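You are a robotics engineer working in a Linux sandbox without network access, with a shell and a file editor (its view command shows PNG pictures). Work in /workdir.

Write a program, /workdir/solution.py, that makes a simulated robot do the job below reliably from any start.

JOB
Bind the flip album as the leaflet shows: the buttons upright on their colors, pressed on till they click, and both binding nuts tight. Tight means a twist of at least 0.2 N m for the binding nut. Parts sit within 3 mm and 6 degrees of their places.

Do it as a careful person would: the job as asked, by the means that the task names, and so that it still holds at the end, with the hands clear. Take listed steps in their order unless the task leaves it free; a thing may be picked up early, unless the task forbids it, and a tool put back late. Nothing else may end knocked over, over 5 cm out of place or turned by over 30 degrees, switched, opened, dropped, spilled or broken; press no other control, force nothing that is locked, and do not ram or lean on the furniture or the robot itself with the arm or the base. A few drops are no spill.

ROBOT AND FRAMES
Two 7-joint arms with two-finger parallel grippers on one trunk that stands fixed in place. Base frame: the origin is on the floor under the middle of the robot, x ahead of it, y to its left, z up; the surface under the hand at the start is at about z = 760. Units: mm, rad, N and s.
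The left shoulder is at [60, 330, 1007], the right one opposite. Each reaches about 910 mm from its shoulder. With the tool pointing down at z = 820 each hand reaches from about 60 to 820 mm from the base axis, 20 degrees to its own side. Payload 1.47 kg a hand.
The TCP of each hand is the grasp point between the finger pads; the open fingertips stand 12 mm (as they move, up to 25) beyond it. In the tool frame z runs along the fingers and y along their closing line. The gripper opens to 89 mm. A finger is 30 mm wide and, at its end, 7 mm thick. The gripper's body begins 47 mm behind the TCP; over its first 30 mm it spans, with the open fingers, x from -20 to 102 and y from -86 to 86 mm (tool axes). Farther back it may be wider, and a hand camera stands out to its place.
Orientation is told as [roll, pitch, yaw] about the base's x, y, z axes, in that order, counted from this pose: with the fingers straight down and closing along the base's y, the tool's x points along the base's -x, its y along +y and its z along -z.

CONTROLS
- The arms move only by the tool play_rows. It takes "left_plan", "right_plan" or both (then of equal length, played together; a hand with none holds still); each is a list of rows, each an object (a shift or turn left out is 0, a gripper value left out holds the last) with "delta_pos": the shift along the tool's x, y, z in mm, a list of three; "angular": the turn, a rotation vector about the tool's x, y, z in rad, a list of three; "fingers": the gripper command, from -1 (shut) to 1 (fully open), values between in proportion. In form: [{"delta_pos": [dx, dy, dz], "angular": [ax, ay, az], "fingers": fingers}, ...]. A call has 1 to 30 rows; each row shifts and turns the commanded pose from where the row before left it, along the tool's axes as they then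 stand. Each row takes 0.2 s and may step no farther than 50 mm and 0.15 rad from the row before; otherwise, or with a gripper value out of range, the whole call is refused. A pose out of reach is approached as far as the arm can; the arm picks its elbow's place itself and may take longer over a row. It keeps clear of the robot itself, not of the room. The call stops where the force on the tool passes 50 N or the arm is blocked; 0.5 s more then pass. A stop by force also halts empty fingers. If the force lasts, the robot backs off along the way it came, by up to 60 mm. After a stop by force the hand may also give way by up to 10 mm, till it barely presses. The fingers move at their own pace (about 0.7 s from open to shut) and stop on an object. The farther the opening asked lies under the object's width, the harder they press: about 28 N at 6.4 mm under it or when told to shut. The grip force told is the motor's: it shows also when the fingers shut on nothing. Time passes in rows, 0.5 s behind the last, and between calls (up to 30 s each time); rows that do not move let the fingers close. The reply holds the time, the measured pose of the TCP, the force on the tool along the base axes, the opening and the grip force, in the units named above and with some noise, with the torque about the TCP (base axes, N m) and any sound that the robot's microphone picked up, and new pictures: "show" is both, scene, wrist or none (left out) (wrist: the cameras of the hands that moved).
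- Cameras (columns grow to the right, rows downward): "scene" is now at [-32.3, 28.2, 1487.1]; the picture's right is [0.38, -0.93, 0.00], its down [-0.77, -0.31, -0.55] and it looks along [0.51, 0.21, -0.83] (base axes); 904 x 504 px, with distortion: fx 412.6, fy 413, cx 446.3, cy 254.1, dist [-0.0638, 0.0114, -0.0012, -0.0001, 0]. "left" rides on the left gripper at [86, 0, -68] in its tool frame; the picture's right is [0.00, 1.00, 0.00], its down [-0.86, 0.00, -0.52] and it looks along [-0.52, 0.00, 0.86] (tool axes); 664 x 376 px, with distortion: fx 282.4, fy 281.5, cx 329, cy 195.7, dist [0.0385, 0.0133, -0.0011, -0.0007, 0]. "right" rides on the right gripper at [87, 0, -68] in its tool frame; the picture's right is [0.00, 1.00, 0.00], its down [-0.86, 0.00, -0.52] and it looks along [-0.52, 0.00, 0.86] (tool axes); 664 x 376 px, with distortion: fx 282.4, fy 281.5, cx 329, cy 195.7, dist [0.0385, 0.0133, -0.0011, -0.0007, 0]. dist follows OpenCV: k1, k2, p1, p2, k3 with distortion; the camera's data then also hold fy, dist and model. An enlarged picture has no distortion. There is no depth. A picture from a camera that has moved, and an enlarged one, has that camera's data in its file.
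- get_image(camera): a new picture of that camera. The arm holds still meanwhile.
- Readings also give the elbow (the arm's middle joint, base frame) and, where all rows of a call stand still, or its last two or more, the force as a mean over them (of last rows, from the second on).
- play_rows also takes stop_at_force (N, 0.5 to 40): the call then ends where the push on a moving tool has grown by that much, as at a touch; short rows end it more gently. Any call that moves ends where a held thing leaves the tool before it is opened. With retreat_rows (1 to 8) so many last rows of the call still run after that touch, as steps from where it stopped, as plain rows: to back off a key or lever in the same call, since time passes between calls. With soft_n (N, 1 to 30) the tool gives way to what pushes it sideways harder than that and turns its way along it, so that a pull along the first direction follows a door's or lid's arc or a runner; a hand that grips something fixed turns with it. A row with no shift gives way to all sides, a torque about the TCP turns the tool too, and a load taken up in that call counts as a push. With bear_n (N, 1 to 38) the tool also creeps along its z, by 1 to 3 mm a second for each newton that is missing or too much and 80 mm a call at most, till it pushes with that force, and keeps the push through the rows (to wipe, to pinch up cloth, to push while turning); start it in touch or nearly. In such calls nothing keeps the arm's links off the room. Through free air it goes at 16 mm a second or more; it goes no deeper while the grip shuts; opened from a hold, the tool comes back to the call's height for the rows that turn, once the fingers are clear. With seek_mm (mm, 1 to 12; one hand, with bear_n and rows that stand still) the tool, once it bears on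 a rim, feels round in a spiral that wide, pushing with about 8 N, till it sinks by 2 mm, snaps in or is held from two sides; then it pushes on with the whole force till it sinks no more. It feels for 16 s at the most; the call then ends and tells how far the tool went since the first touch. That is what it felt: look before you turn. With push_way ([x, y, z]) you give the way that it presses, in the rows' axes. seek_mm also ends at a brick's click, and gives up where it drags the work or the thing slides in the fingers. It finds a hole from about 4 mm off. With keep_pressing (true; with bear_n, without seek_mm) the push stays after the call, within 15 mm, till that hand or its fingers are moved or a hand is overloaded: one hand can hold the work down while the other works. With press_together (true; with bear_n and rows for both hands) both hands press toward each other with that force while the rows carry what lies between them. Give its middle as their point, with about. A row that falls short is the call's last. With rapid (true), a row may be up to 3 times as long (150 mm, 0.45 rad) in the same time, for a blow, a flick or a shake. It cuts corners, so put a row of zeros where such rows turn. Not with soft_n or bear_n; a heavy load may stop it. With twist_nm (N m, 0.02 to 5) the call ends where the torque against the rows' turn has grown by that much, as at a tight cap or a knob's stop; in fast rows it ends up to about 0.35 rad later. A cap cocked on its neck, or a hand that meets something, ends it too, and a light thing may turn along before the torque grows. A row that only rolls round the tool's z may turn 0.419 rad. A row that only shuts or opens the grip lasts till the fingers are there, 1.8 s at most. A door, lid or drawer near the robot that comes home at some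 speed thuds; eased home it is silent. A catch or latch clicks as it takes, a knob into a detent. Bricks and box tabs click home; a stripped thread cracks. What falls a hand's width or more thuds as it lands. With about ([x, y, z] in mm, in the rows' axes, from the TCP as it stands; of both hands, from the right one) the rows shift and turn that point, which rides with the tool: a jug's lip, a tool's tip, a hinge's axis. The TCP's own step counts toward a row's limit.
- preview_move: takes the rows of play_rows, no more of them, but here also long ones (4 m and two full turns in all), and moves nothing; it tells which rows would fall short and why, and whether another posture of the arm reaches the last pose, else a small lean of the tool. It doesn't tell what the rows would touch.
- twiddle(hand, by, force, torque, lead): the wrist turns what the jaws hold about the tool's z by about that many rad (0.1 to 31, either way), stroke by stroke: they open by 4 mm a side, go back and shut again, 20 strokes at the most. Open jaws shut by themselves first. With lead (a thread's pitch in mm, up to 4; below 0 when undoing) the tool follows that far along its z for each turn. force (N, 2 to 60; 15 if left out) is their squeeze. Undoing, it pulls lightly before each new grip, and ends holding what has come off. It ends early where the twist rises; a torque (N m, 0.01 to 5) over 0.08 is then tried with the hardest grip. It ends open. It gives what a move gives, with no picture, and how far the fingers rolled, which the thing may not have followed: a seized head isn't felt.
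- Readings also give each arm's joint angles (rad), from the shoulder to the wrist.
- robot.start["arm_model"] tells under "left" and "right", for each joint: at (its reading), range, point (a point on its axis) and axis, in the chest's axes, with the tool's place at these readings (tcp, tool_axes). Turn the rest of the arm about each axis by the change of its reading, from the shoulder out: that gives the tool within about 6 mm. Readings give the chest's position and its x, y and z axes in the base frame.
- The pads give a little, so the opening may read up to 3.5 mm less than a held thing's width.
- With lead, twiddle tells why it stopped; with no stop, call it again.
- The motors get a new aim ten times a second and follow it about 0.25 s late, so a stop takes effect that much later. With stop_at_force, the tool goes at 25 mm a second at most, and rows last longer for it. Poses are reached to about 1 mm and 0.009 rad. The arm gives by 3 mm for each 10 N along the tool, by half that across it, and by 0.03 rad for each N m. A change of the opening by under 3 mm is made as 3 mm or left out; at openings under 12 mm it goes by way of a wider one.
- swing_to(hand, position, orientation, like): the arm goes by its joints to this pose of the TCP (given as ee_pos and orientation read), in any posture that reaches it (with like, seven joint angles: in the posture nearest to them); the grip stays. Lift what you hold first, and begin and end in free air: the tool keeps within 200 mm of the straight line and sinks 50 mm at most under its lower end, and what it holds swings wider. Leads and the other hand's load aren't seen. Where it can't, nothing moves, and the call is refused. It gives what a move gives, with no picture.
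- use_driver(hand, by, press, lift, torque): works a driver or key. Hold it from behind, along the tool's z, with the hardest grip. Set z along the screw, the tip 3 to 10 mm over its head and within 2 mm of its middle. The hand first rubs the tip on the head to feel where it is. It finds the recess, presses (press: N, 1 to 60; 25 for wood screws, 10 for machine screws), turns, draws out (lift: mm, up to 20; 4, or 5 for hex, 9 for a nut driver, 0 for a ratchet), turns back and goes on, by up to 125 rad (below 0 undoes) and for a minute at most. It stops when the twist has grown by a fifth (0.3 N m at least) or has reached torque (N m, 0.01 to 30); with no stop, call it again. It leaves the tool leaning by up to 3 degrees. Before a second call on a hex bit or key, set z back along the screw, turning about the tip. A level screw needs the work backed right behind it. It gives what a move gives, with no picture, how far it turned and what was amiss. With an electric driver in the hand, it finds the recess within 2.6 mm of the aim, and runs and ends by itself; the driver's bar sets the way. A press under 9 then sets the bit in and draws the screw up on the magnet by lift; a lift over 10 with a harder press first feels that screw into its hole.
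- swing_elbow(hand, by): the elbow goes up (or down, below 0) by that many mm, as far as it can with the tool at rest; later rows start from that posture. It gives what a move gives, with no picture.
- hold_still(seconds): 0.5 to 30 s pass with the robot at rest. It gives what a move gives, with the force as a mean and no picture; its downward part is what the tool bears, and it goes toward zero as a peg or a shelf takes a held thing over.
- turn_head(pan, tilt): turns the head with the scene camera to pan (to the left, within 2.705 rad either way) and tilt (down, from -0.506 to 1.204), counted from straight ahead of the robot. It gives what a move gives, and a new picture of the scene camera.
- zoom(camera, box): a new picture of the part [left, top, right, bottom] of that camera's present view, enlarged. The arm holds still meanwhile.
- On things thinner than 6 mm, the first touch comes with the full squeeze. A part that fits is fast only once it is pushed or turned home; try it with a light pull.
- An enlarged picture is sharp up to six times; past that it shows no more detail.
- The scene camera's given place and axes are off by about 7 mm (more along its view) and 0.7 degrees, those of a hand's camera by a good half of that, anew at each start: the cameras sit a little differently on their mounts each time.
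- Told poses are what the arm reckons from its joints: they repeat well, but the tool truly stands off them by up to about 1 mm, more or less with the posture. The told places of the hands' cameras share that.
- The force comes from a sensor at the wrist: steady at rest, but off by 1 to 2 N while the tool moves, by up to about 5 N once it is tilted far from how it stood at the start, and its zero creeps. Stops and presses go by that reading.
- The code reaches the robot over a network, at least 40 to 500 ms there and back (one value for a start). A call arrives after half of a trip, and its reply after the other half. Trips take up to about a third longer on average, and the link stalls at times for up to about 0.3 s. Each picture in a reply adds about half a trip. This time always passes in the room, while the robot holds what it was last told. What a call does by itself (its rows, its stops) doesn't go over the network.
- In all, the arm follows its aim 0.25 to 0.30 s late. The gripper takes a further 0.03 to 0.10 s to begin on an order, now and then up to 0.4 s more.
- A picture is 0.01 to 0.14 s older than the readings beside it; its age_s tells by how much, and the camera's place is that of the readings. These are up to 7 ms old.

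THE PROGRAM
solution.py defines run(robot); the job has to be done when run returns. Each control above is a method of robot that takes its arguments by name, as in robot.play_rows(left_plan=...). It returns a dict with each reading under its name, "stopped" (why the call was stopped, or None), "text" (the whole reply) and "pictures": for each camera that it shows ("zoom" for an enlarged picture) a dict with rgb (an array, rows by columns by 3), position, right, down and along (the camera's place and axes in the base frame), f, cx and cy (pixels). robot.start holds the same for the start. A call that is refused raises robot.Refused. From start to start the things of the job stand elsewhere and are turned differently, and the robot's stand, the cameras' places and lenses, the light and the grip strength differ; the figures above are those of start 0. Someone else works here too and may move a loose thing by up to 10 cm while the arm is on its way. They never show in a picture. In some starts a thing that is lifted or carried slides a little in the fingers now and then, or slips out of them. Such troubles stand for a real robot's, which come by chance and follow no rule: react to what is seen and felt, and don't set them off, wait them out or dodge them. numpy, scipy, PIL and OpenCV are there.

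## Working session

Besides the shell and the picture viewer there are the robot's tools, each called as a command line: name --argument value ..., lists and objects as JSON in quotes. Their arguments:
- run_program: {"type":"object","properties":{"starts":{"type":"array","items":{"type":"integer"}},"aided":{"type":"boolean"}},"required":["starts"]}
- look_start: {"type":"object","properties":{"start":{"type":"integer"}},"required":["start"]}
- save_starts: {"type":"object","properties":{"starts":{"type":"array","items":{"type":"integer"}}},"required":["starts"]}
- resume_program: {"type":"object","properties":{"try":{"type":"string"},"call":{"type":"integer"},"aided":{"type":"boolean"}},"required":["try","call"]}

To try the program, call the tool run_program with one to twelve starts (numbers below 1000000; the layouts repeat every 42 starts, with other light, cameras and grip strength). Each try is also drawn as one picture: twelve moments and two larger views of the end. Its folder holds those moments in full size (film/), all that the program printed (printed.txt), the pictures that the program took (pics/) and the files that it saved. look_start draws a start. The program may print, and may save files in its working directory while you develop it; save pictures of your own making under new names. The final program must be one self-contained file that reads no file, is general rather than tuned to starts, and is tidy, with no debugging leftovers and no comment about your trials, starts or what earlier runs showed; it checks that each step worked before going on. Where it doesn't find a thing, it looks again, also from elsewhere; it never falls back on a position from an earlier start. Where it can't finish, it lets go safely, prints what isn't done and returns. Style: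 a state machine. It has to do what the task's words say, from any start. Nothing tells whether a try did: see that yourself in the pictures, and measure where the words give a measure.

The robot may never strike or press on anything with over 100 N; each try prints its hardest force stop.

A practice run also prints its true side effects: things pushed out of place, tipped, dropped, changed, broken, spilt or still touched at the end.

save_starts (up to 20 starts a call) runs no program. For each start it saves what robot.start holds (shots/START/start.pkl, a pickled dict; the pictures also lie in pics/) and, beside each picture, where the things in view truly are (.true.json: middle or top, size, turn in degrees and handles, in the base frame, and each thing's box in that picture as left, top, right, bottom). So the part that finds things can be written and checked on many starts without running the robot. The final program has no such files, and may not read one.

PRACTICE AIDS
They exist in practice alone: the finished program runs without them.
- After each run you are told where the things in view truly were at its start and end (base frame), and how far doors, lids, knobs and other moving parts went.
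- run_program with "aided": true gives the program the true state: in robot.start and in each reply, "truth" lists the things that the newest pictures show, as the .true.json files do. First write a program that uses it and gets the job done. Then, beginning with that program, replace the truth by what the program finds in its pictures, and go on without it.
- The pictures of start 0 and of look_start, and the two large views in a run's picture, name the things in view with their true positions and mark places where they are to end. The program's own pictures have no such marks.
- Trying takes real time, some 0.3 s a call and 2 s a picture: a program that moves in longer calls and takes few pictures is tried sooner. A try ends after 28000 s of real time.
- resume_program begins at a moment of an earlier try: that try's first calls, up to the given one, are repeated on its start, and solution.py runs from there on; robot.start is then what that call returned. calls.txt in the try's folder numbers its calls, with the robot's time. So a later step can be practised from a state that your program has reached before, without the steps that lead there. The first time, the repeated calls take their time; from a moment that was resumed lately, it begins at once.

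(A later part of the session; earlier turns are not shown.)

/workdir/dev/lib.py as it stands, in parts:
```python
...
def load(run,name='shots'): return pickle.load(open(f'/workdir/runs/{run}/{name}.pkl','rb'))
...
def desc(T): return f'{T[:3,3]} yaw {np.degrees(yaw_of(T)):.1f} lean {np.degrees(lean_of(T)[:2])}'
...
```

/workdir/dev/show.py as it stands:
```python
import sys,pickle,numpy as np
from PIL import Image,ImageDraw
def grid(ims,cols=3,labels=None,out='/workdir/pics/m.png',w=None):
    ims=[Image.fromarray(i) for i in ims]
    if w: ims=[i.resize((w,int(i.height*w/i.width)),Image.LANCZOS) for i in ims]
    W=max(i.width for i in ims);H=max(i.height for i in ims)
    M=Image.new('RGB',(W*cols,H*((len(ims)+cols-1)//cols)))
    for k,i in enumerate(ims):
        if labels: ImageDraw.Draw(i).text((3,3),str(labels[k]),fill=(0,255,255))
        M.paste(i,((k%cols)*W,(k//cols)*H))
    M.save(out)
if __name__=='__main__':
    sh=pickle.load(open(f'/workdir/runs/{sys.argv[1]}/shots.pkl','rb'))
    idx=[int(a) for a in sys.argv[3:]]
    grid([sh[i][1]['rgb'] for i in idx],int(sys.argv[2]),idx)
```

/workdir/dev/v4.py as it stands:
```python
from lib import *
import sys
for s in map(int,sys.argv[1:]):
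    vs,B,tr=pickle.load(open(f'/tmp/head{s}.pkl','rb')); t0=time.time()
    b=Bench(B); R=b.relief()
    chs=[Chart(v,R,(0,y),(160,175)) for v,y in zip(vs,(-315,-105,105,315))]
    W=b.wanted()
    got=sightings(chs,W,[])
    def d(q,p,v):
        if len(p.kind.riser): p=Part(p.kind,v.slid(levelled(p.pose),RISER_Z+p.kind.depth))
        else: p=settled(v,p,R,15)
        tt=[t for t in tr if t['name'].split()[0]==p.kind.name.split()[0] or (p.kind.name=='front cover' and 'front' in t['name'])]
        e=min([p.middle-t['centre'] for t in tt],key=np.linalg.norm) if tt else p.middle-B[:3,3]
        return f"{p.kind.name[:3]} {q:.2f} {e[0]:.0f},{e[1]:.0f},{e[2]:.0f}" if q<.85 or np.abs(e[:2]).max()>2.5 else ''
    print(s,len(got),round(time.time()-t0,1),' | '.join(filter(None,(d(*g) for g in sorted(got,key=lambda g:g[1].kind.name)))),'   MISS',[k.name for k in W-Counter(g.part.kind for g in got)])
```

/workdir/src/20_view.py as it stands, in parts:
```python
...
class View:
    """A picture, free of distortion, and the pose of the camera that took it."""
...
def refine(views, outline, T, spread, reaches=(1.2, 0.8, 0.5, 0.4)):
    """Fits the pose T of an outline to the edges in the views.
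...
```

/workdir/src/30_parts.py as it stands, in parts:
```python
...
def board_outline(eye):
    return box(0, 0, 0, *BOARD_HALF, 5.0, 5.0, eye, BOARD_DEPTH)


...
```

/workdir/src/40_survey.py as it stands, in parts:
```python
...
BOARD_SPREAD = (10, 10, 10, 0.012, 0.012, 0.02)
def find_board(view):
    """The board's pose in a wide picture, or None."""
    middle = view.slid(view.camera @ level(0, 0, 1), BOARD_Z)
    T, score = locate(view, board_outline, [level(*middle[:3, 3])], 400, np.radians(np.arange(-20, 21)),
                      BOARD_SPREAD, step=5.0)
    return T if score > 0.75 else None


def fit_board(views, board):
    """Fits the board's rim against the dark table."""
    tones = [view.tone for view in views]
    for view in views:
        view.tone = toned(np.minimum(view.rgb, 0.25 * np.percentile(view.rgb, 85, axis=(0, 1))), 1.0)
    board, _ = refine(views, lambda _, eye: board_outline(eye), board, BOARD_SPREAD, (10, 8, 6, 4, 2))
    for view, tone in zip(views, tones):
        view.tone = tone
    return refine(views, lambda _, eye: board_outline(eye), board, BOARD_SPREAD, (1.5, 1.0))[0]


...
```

View /workdir/runs/010_start0/film.png

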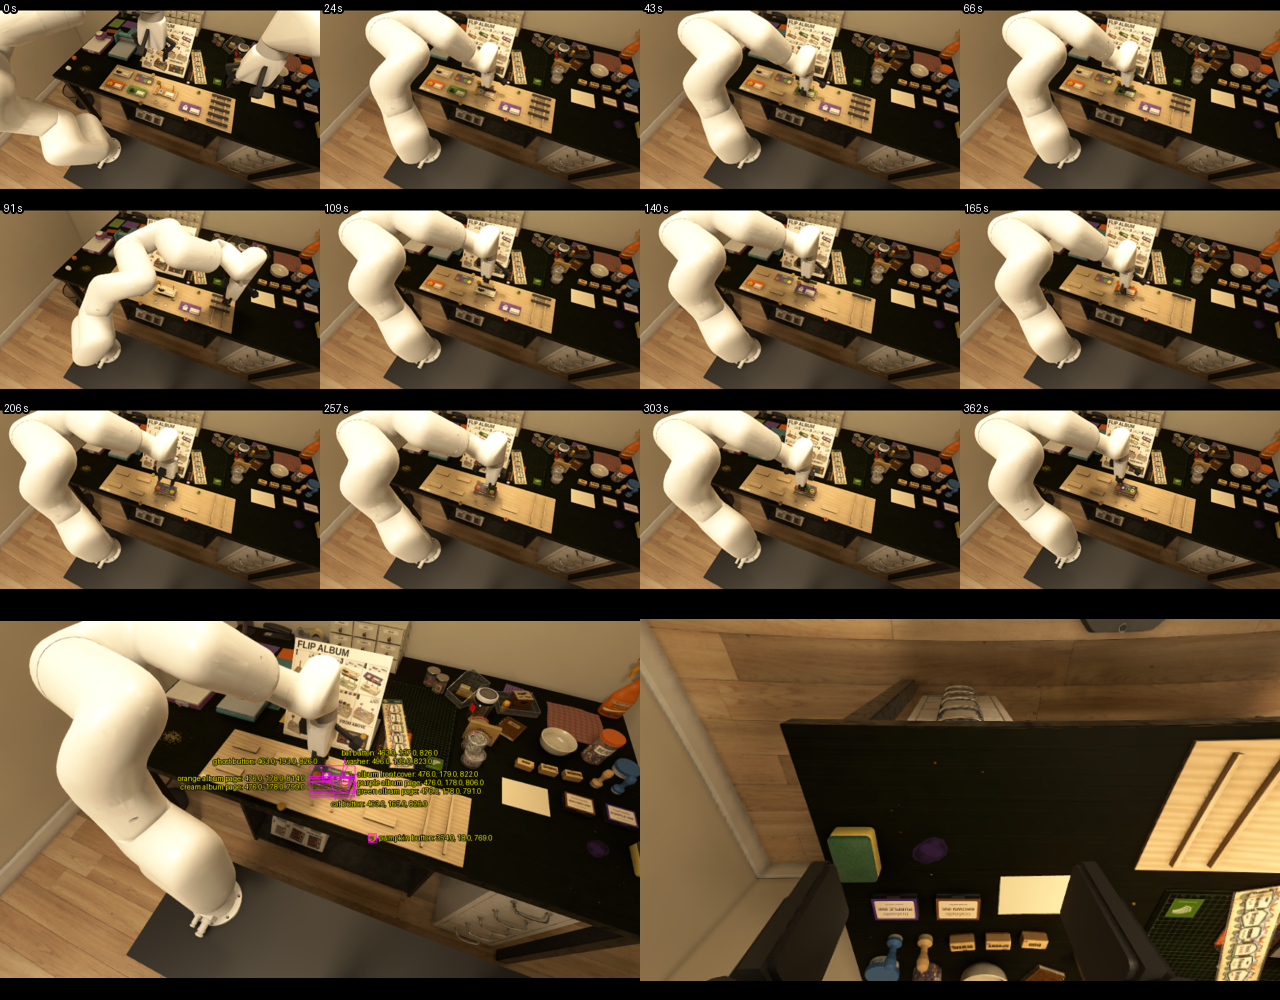

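```bash
cd /workdir && export OMP_NUM_THREADS=1 OPENBLAS_NUM_THREADS=1 && sed -i 's/BOARD_SPREAD, (10, 8, 6, 4, 2))/BOARD_SPREAD, (25, 20, 14, 10, 6, 4, 2))/' src/40_survey.py && cd dev && cat > v1.py <<'E'
from lib import *
for s in (0,1,2,3,5,6,7,9,11,12,13,17):
    d=load(f'015_start{s}','data'); B=d['B']
    B0=find_board(View(d['head'][0])); vs=[View(x) for x in d['head'][1:]]
    T=fit_board(vs,B0)
    q=refine(vs,lambda _,e:board_outline(e),T,BOARD_SPREAD,(1.0,))[1]
    print(s,desc(np.linalg.inv(B)@B0),'|',desc(np.linalg.inv(B)@T),round(q,2),B[:2,3])
    for v in vs: v.camera=B@np.linalg.inv(T)@v.camera
    pickle.dump((vs,B,d['truth']),open(f'/tmp/head{s}.pkl','wb'))
E
python v1.py; (python v4.py 0 1 2 3 5 6 & python v4.py 7 9 11 12 13 17; wait)
```

```text
0 [-3.9   3.34  9.36] yaw 0.4 lean [-0.11 -0.28] | [-4.48  3.02  8.38] yaw 0.3 lean [-0.26 -0.42] 0.97 [475. 180.]
1 [ 3.64 -6.28  7.71] yaw -0.4 lean [-0.39 -0.65] | [ 3.58 -6.19  6.33] yaw -0.5 lean [-0.6  -0.55] 0.98 [475. 180.]
2 [-8.8  -6.98  3.69] yaw -0.1 lean [0.26 0.05] | [-9.26 -7.16  2.15] yaw -0.2 lean [ 0.12 -0.06] 0.98 [475.  80.]
3 [ -3.96   7.89 -12.17] yaw 0.6 lean [-0.11  0.56] | [ -4.2    7.46 -13.66] yaw 0.5 lean [-0.25  0.5 ] 0.95 [425. 230.]
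5 [ 5.99  4.13 13.88] yaw 0.6 lean [0.11 0.05] | [ 5.28  3.69 12.1 ] yaw 0.5 lean [ 0.03 -0.04] 0.96 [625.  80.]
6 [ 1.6   1.87 -1.73] yaw 0.2 lean [-0.01  0.6 ] | [ 1.28  1.69 -3.5 ] yaw 0.1 lean [-0.11  0.45] 0.99 [525. 180.]
7 [ 2.23  4.68 -0.61] yaw -0.0 lean [-0.31  0.02] | [ 1.2   3.23 -2.4 ] yaw 0.0 lean [-0.23  0.12] 0.96 [575. -20.]
9 [ 3.76 -8.12  5.9 ] yaw -0.4 lean [-0.19 -0.04] | [ 3.39 -8.66  4.32] yaw -0.4 lean [-0.34 -0.02] 0.99 [425. 180.]
11 [-11.37   4.98  -8.49] yaw -0.4 lean [0.22 2.08] | [ -3.99  -0.15 -23.51] yaw -0.4 lean [0.16 0.54] 0.98 [425. 180.]
12 [-2.69 -1.52  2.81] yaw -0.2 lean [0.42 0.23] | [-2.71 -1.91  0.88] yaw -0.3 lean [0.35 0.25] 0.98 [575. 180.]
13 [5.78 0.53 4.82] yaw -0.2 lean [ 0.26 -0.35] | [ 5.68 -0.03  2.53] yaw -0.2 lean [ 0.26 -0.25] 0.97 [625. 130.]
17 [-2.2  -6.89 -2.88] yaw 0.6 lean [-0.68  0.18] | [-2.14 -7.86 -5.76] yaw 0.5 lean [-0.72  0.42] 0.99 [625.  80.]
0 18 6.0 nut 0.81 53,66,10 | nut 0.71 -123,107,4 | ora 0.85 0,1,-3 | was 0.76 -0,0,1 | was 0.75 -0,0,1    MISS []
1 18 7.5 bat 0.73 1,1,-1 | cre 0.81 0,0,-3 | nut 0.81 79,48,10 | nut 0.74 46,-190,10 | ora 0.82 0,0,-3 | was 0.70 -0,0,1 | was 0.67 -6,-2,1    MISS []
2 18 6.2 bat 0.80 1,1,-0 | cre 0.84 0,0,-3 | nut 0.81 61,-91,10 | nut 0.80 108,7,10 | was 0.80 -0,-0,1 | was 0.78 -0,0,1    MISS []
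3 18 8.3 gho 0.74 -2,-0,0 | nut 0.78 123,137,4 | nut 0.77 81,-0,10 | ora 0.81 0,-0,-3 | was 0.77 -0,0,1 | was 0.75 -0,0,1    MISS []
5 18 6.8 fro 0.80 0,0,-2 | nut 0.84 101,-20,10 | nut 0.79 84,-165,10 | spa 0.86 5,-1,0 | spa 0.83 0,-0,0    MISS []
6 18 6.9 gre 0.84 0,0,-3 | nut 0.82 60,-225,10 | nut 0.79 119,274,7 | ora 0.84 0,0,-3 | was 0.85 -0,0,1 | was 0.82 -0,0,1    MISS []
7 18 9.1 fro 0.81 1,0,-2 | gho 0.96 4,-3,-6 | nut 0.87 127,355,4 | nut 0.74 115,24,10 | pum 0.83 2,-1,-1    MISS []
9 18 5.7 nut 0.77 72,44,10 | nut 0.75 -93,-72,10 | ora 0.84 0,0,-3 | was 0.74 -0,0,1 | was 0.74 -0,0,1    MISS []
11 18 6.9 bat 0.83 0,-0,-0 | cat 0.80 -1,1,1 | cre 0.80 0,0,-3 | gre 0.85 0,0,-3 | nut 0.80 14,-117,10 | nut 0.74 124,169,4 | ora 0.82 0,0,-3 | was 0.76 -0,0,1 | was 0.73 -0,0,1    MISS []
12 18 8.4 bat 0.75 -2,-0,1 | cre 0.85 0,0,-3 | nut 0.83 88,23,10 | nut 0.78 64,-132,10 | ora 0.80 0,0,-3 | was 0.81 -1,0,1 | was 0.77 -1,0,1    MISS []
13 18 7.4 cre 0.84 0,0,-3 | nut 0.83 37,-110,10 | nut 0.77 95,24,10 | ora 0.83 -0,0,-3 | spa 0.82 -0,-0,0    MISS []
17 18 7.2 cre 0.84 0,0,-3 | gre 0.81 -0,0,-3 | nut 0.79 31,-94,10 | nut 0.74 121,-16,4 | ora 0.82 0,0,-3 | pur 0.84 -0,-0,-3 | spa 0.82 5,-1,0 | was 0.84 -1,-0,1    MISS []
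```

```bash
cd /workdir && sed -n '/^def run/,$p' runs/011_start0/solution.py; cut -c1-700 runs/011_start0/printed.txt | tail -30; sed -n '/^def run/,$p' runs/014_start0/solution.py; cut -c1-500 runs/014_start0/printed.txt | tail -30; cut -c1-250 runs/015_start5/printed.txt | head -40
```

```text
def run(robot):
    b=C(robot); h='left'
    print(robot.start['text'])
    def tw(**k):
        b.last=robot.twiddle(hand=h,**k); b.say(h,'twiddle',k)
        print('   TEXT',[l for l in b.last['text'].split('\n') if not l.startswith(('left_','right_','chest','head','t:'))], [(a,b.last[a]) for a in b.last if not a.startswith(('left','right','chest','head','text','truth','pictures'))])
        b.zoom(h,[230,200,430,313])
    tw(by=6.28,lead=1.0,force=15)
    tw(by=12.56,lead=1.0,force=15)
    tw(by=31,lead=1.0,force=15,torque=0.35)
    tw(by=31,lead=1.0,force=15,torque=0.35)
    b.save()
3.34 times; it has an f, cx and cy of its own
389.4 left twiddle {'by': 6.28, 'lead': 1.0, 'force': 15} -> [494.8, 219.4, 867.1] [-0.006, -0.002, 1.574] F [0.2, 0.0, 0.4] T [0.01, 0.02, -0.01] w 37.6 0.0 None
   TEXT ['fingers rolled: 6.283', 'strokes: 3'] [('stopped', None), ('t', 389.4), ('fingers rolled', 6.283), ('strokes', 3)]
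439.1 left twiddle {'by': 12.56, 'lead': 1.0, 'force': 15} -> [495.2, 220.1, 865.5] [-0.016, -0.005, 1.585] F [0.2, -0.6, 0.3] T [0.09, 0.02, -0.01] w 37.6 0.0 None
   TEXT ['fingers rolled: 12.566', 'strokes: 5'] [('stopped', None), ('t', 439.1), ('fingers rolled', 12.566), ('strokes', 5)]
501.1 left twiddle {'by': 31, 'lead': 1.0, 'force': 15, 'torque': 0.35} -> [493.0, 220.4, 863.8] [-0.019, -0.019, 0.19] F [0.6, 0.0, 0.6] T [0.0, 0.08, -0.02] w 37.6 0.0 None
   TEXT ['fingers rolled: 17.104', 'strokes: 6'] [('stopped', None), ('t', 501.1), ('fingers rolled', 17.104), ('strokes', 6)]
526.7 left twiddle {'by': 31, 'lead': 1.0, 'force': 15, 'torque': 0.35} -> [493.8, 219.7, 865.3] [-0.026, 0.002, 1.082] F [0.1, 0.2, 0.4] T [-0.02, 0.01, -0.02] w 36.4 0.0 the twist at the wrist rose to the torque asked for
   TEXT ['fingers rolled: 2.391', 'strokes: 3', 'stopped: the twist at the wrist rose to the torque asked for'] [('stopped', 'the twist at the wrist rose to the torque asked for'), ('t', 526.7), ('fingers rolled', 2.391), ('strokes', 3)]
def run(robot):
    b=C(robot); B.say=lambda *a:None
    b.move('left',[450,60,1000],ori(0),fingers=24/44.5-1)
    G=np.array([450,60,1010.])
    b.move('right',[400,-330,1060],ori(-1.57))
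    for yl in (1.571,0.0):
        b.move('left',[450,60,1000],ori(yl))
        # right camera looks along +y at the left hand
        R=ori(-1.571)@Rot.from_rotvec([0,1.75,0]).as_matrix()
        b.move('right',[450,-170,940],R)
        p=b.img('right'); print(p['position'],p['along'],b.last['left_ee_pos'],b.last['text'][-300:])
        zoom_at(b,'right',p,G,260)
    b.save()
[ 450.2 -251.8 1013.8] [ 0.0011  0.9337 -0.3583] [450.3, 60.1, 1000.0] t angles: [1.801, -0.899, -2.002, 2.368, 0.974, 1.176, -2.525]
right_elbow: [162.0, -554.9, 1172.0]
right joints allow a turn about the tool's z of: [5.76, -1.571]
chest position: [0.2, 0.1, 1007.0]
chest axes: [[1.0, 0.0001, 0.0], [-0.0001, 1.0, 0.0], [0.0, 0.0, 1.0]]
head pan, tilt: [0.386, 0.984]
[ 450.1 -251.8 1014.1] [ 0.0016  0.9331 -0.3596] [449.8, 60.1, 1000.2] ght_joint angles: [1.798, -0.894, -1.998, 2.37, 0.976, 1.175, -2.524]
right_elbow: [161.0, -554.8, 1174.0]
right joints allow a turn about the tool's z of: [5.76, -1.571]
chest position: [0.1, 0.1, 1007.0]
chest axes: [[1.0, 0.0, 0.0], [0.0, 1.0, 0.0], [0.0, 0.0, 1.0]]
head pan, tilt: [0.386, 0.984]
left parked 1.999513162040104 1.873 [22.1, 244.1, 1288.8]
right parked 1.9993870527607085 1.515 [-78.2, -430.9, 1251.1]
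11 candidates
cal right None 0.782738025371845 [-0.11148036  1.48546013  2.20665319]
right (None, None) [-1.1 -0.3 -1.2] cam [1.18 0.06 1.01] roll -1.65 -1.358 1122.0
right (None, None) [-0.3  0.2 -1.3] cam [-0.03 -0.21 -0.04] roll 1.55 1.719 1147.9
cal left None 0.8381257168082303 [1.15867715 3.30415788 6.75560213]
left (None, None) [-0.1 -0.4  0.7] cam [ 0.04 -0.48  0.02] roll -0.72 -0.497 1167.0
left (None, None) [-0.1 -0.1  0. ] cam [ 0.5  -0.14  0.07] roll 0.89 1.025 1173.2
no reach [722.720638   -86.89800681 772.        ]
right (None, None) [-0.6  0.5 -0.1] cam [ 0.66 -0.65 -0.37] roll 1.24 1.363 1152.9
right (None, None) [ 0.4 -0.2  0.1] cam [-0.27  0.18 -0.09] roll 1.23 1.368 1154.1
no reach [774.33170712 -56.68664928 772.        ]
left (None, None) [0.5 0.4 0.1] cam [ 0.03 -0.39 -0.26] roll -1.02 -1.023 1180.9
left (None, None) [ 0.6 -0.2 -0.2] cam [-0.53  0.08 -0.27] roll -2.59 -2.496 1140.0
no reach [775.59051368 -28.99290488 772.        ]
no reach [727.75586426   2.47725922 772.        ]
no reach [731.53228395  45.27668238 772.        ]
no reach [722.720638    59.12355458 772.        ]
no reach [741.60273646  60.38236115 772.        ]
left (None, None) [-0.3 -0.2 -0.3] cam [ 0.33 -0.65  0.08] roll -1.18 -1.185 1229.9
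left (None, None) [-0.1  0.3 -0.5] cam [ 0.3  -0.13  0.13] roll 0.43 0.344 1235.9
[604.9, 79.8, 886.5] [0.003, 0.0, -3.141]
   [604.9, 79.8, 886.5] [605.2   79.82 886.27]
[604.9, 79.8, 886.5] [0.003, 0.0, -3.141]
   [604.9, 79.8, 886.5] [605.2   79.82 886.37]
[604.9, 79.8, 886.5] [0.003, 0.0, -3.141]
   [604.9, 79.8, 886.5] [605.2   79.82 886.37]
```

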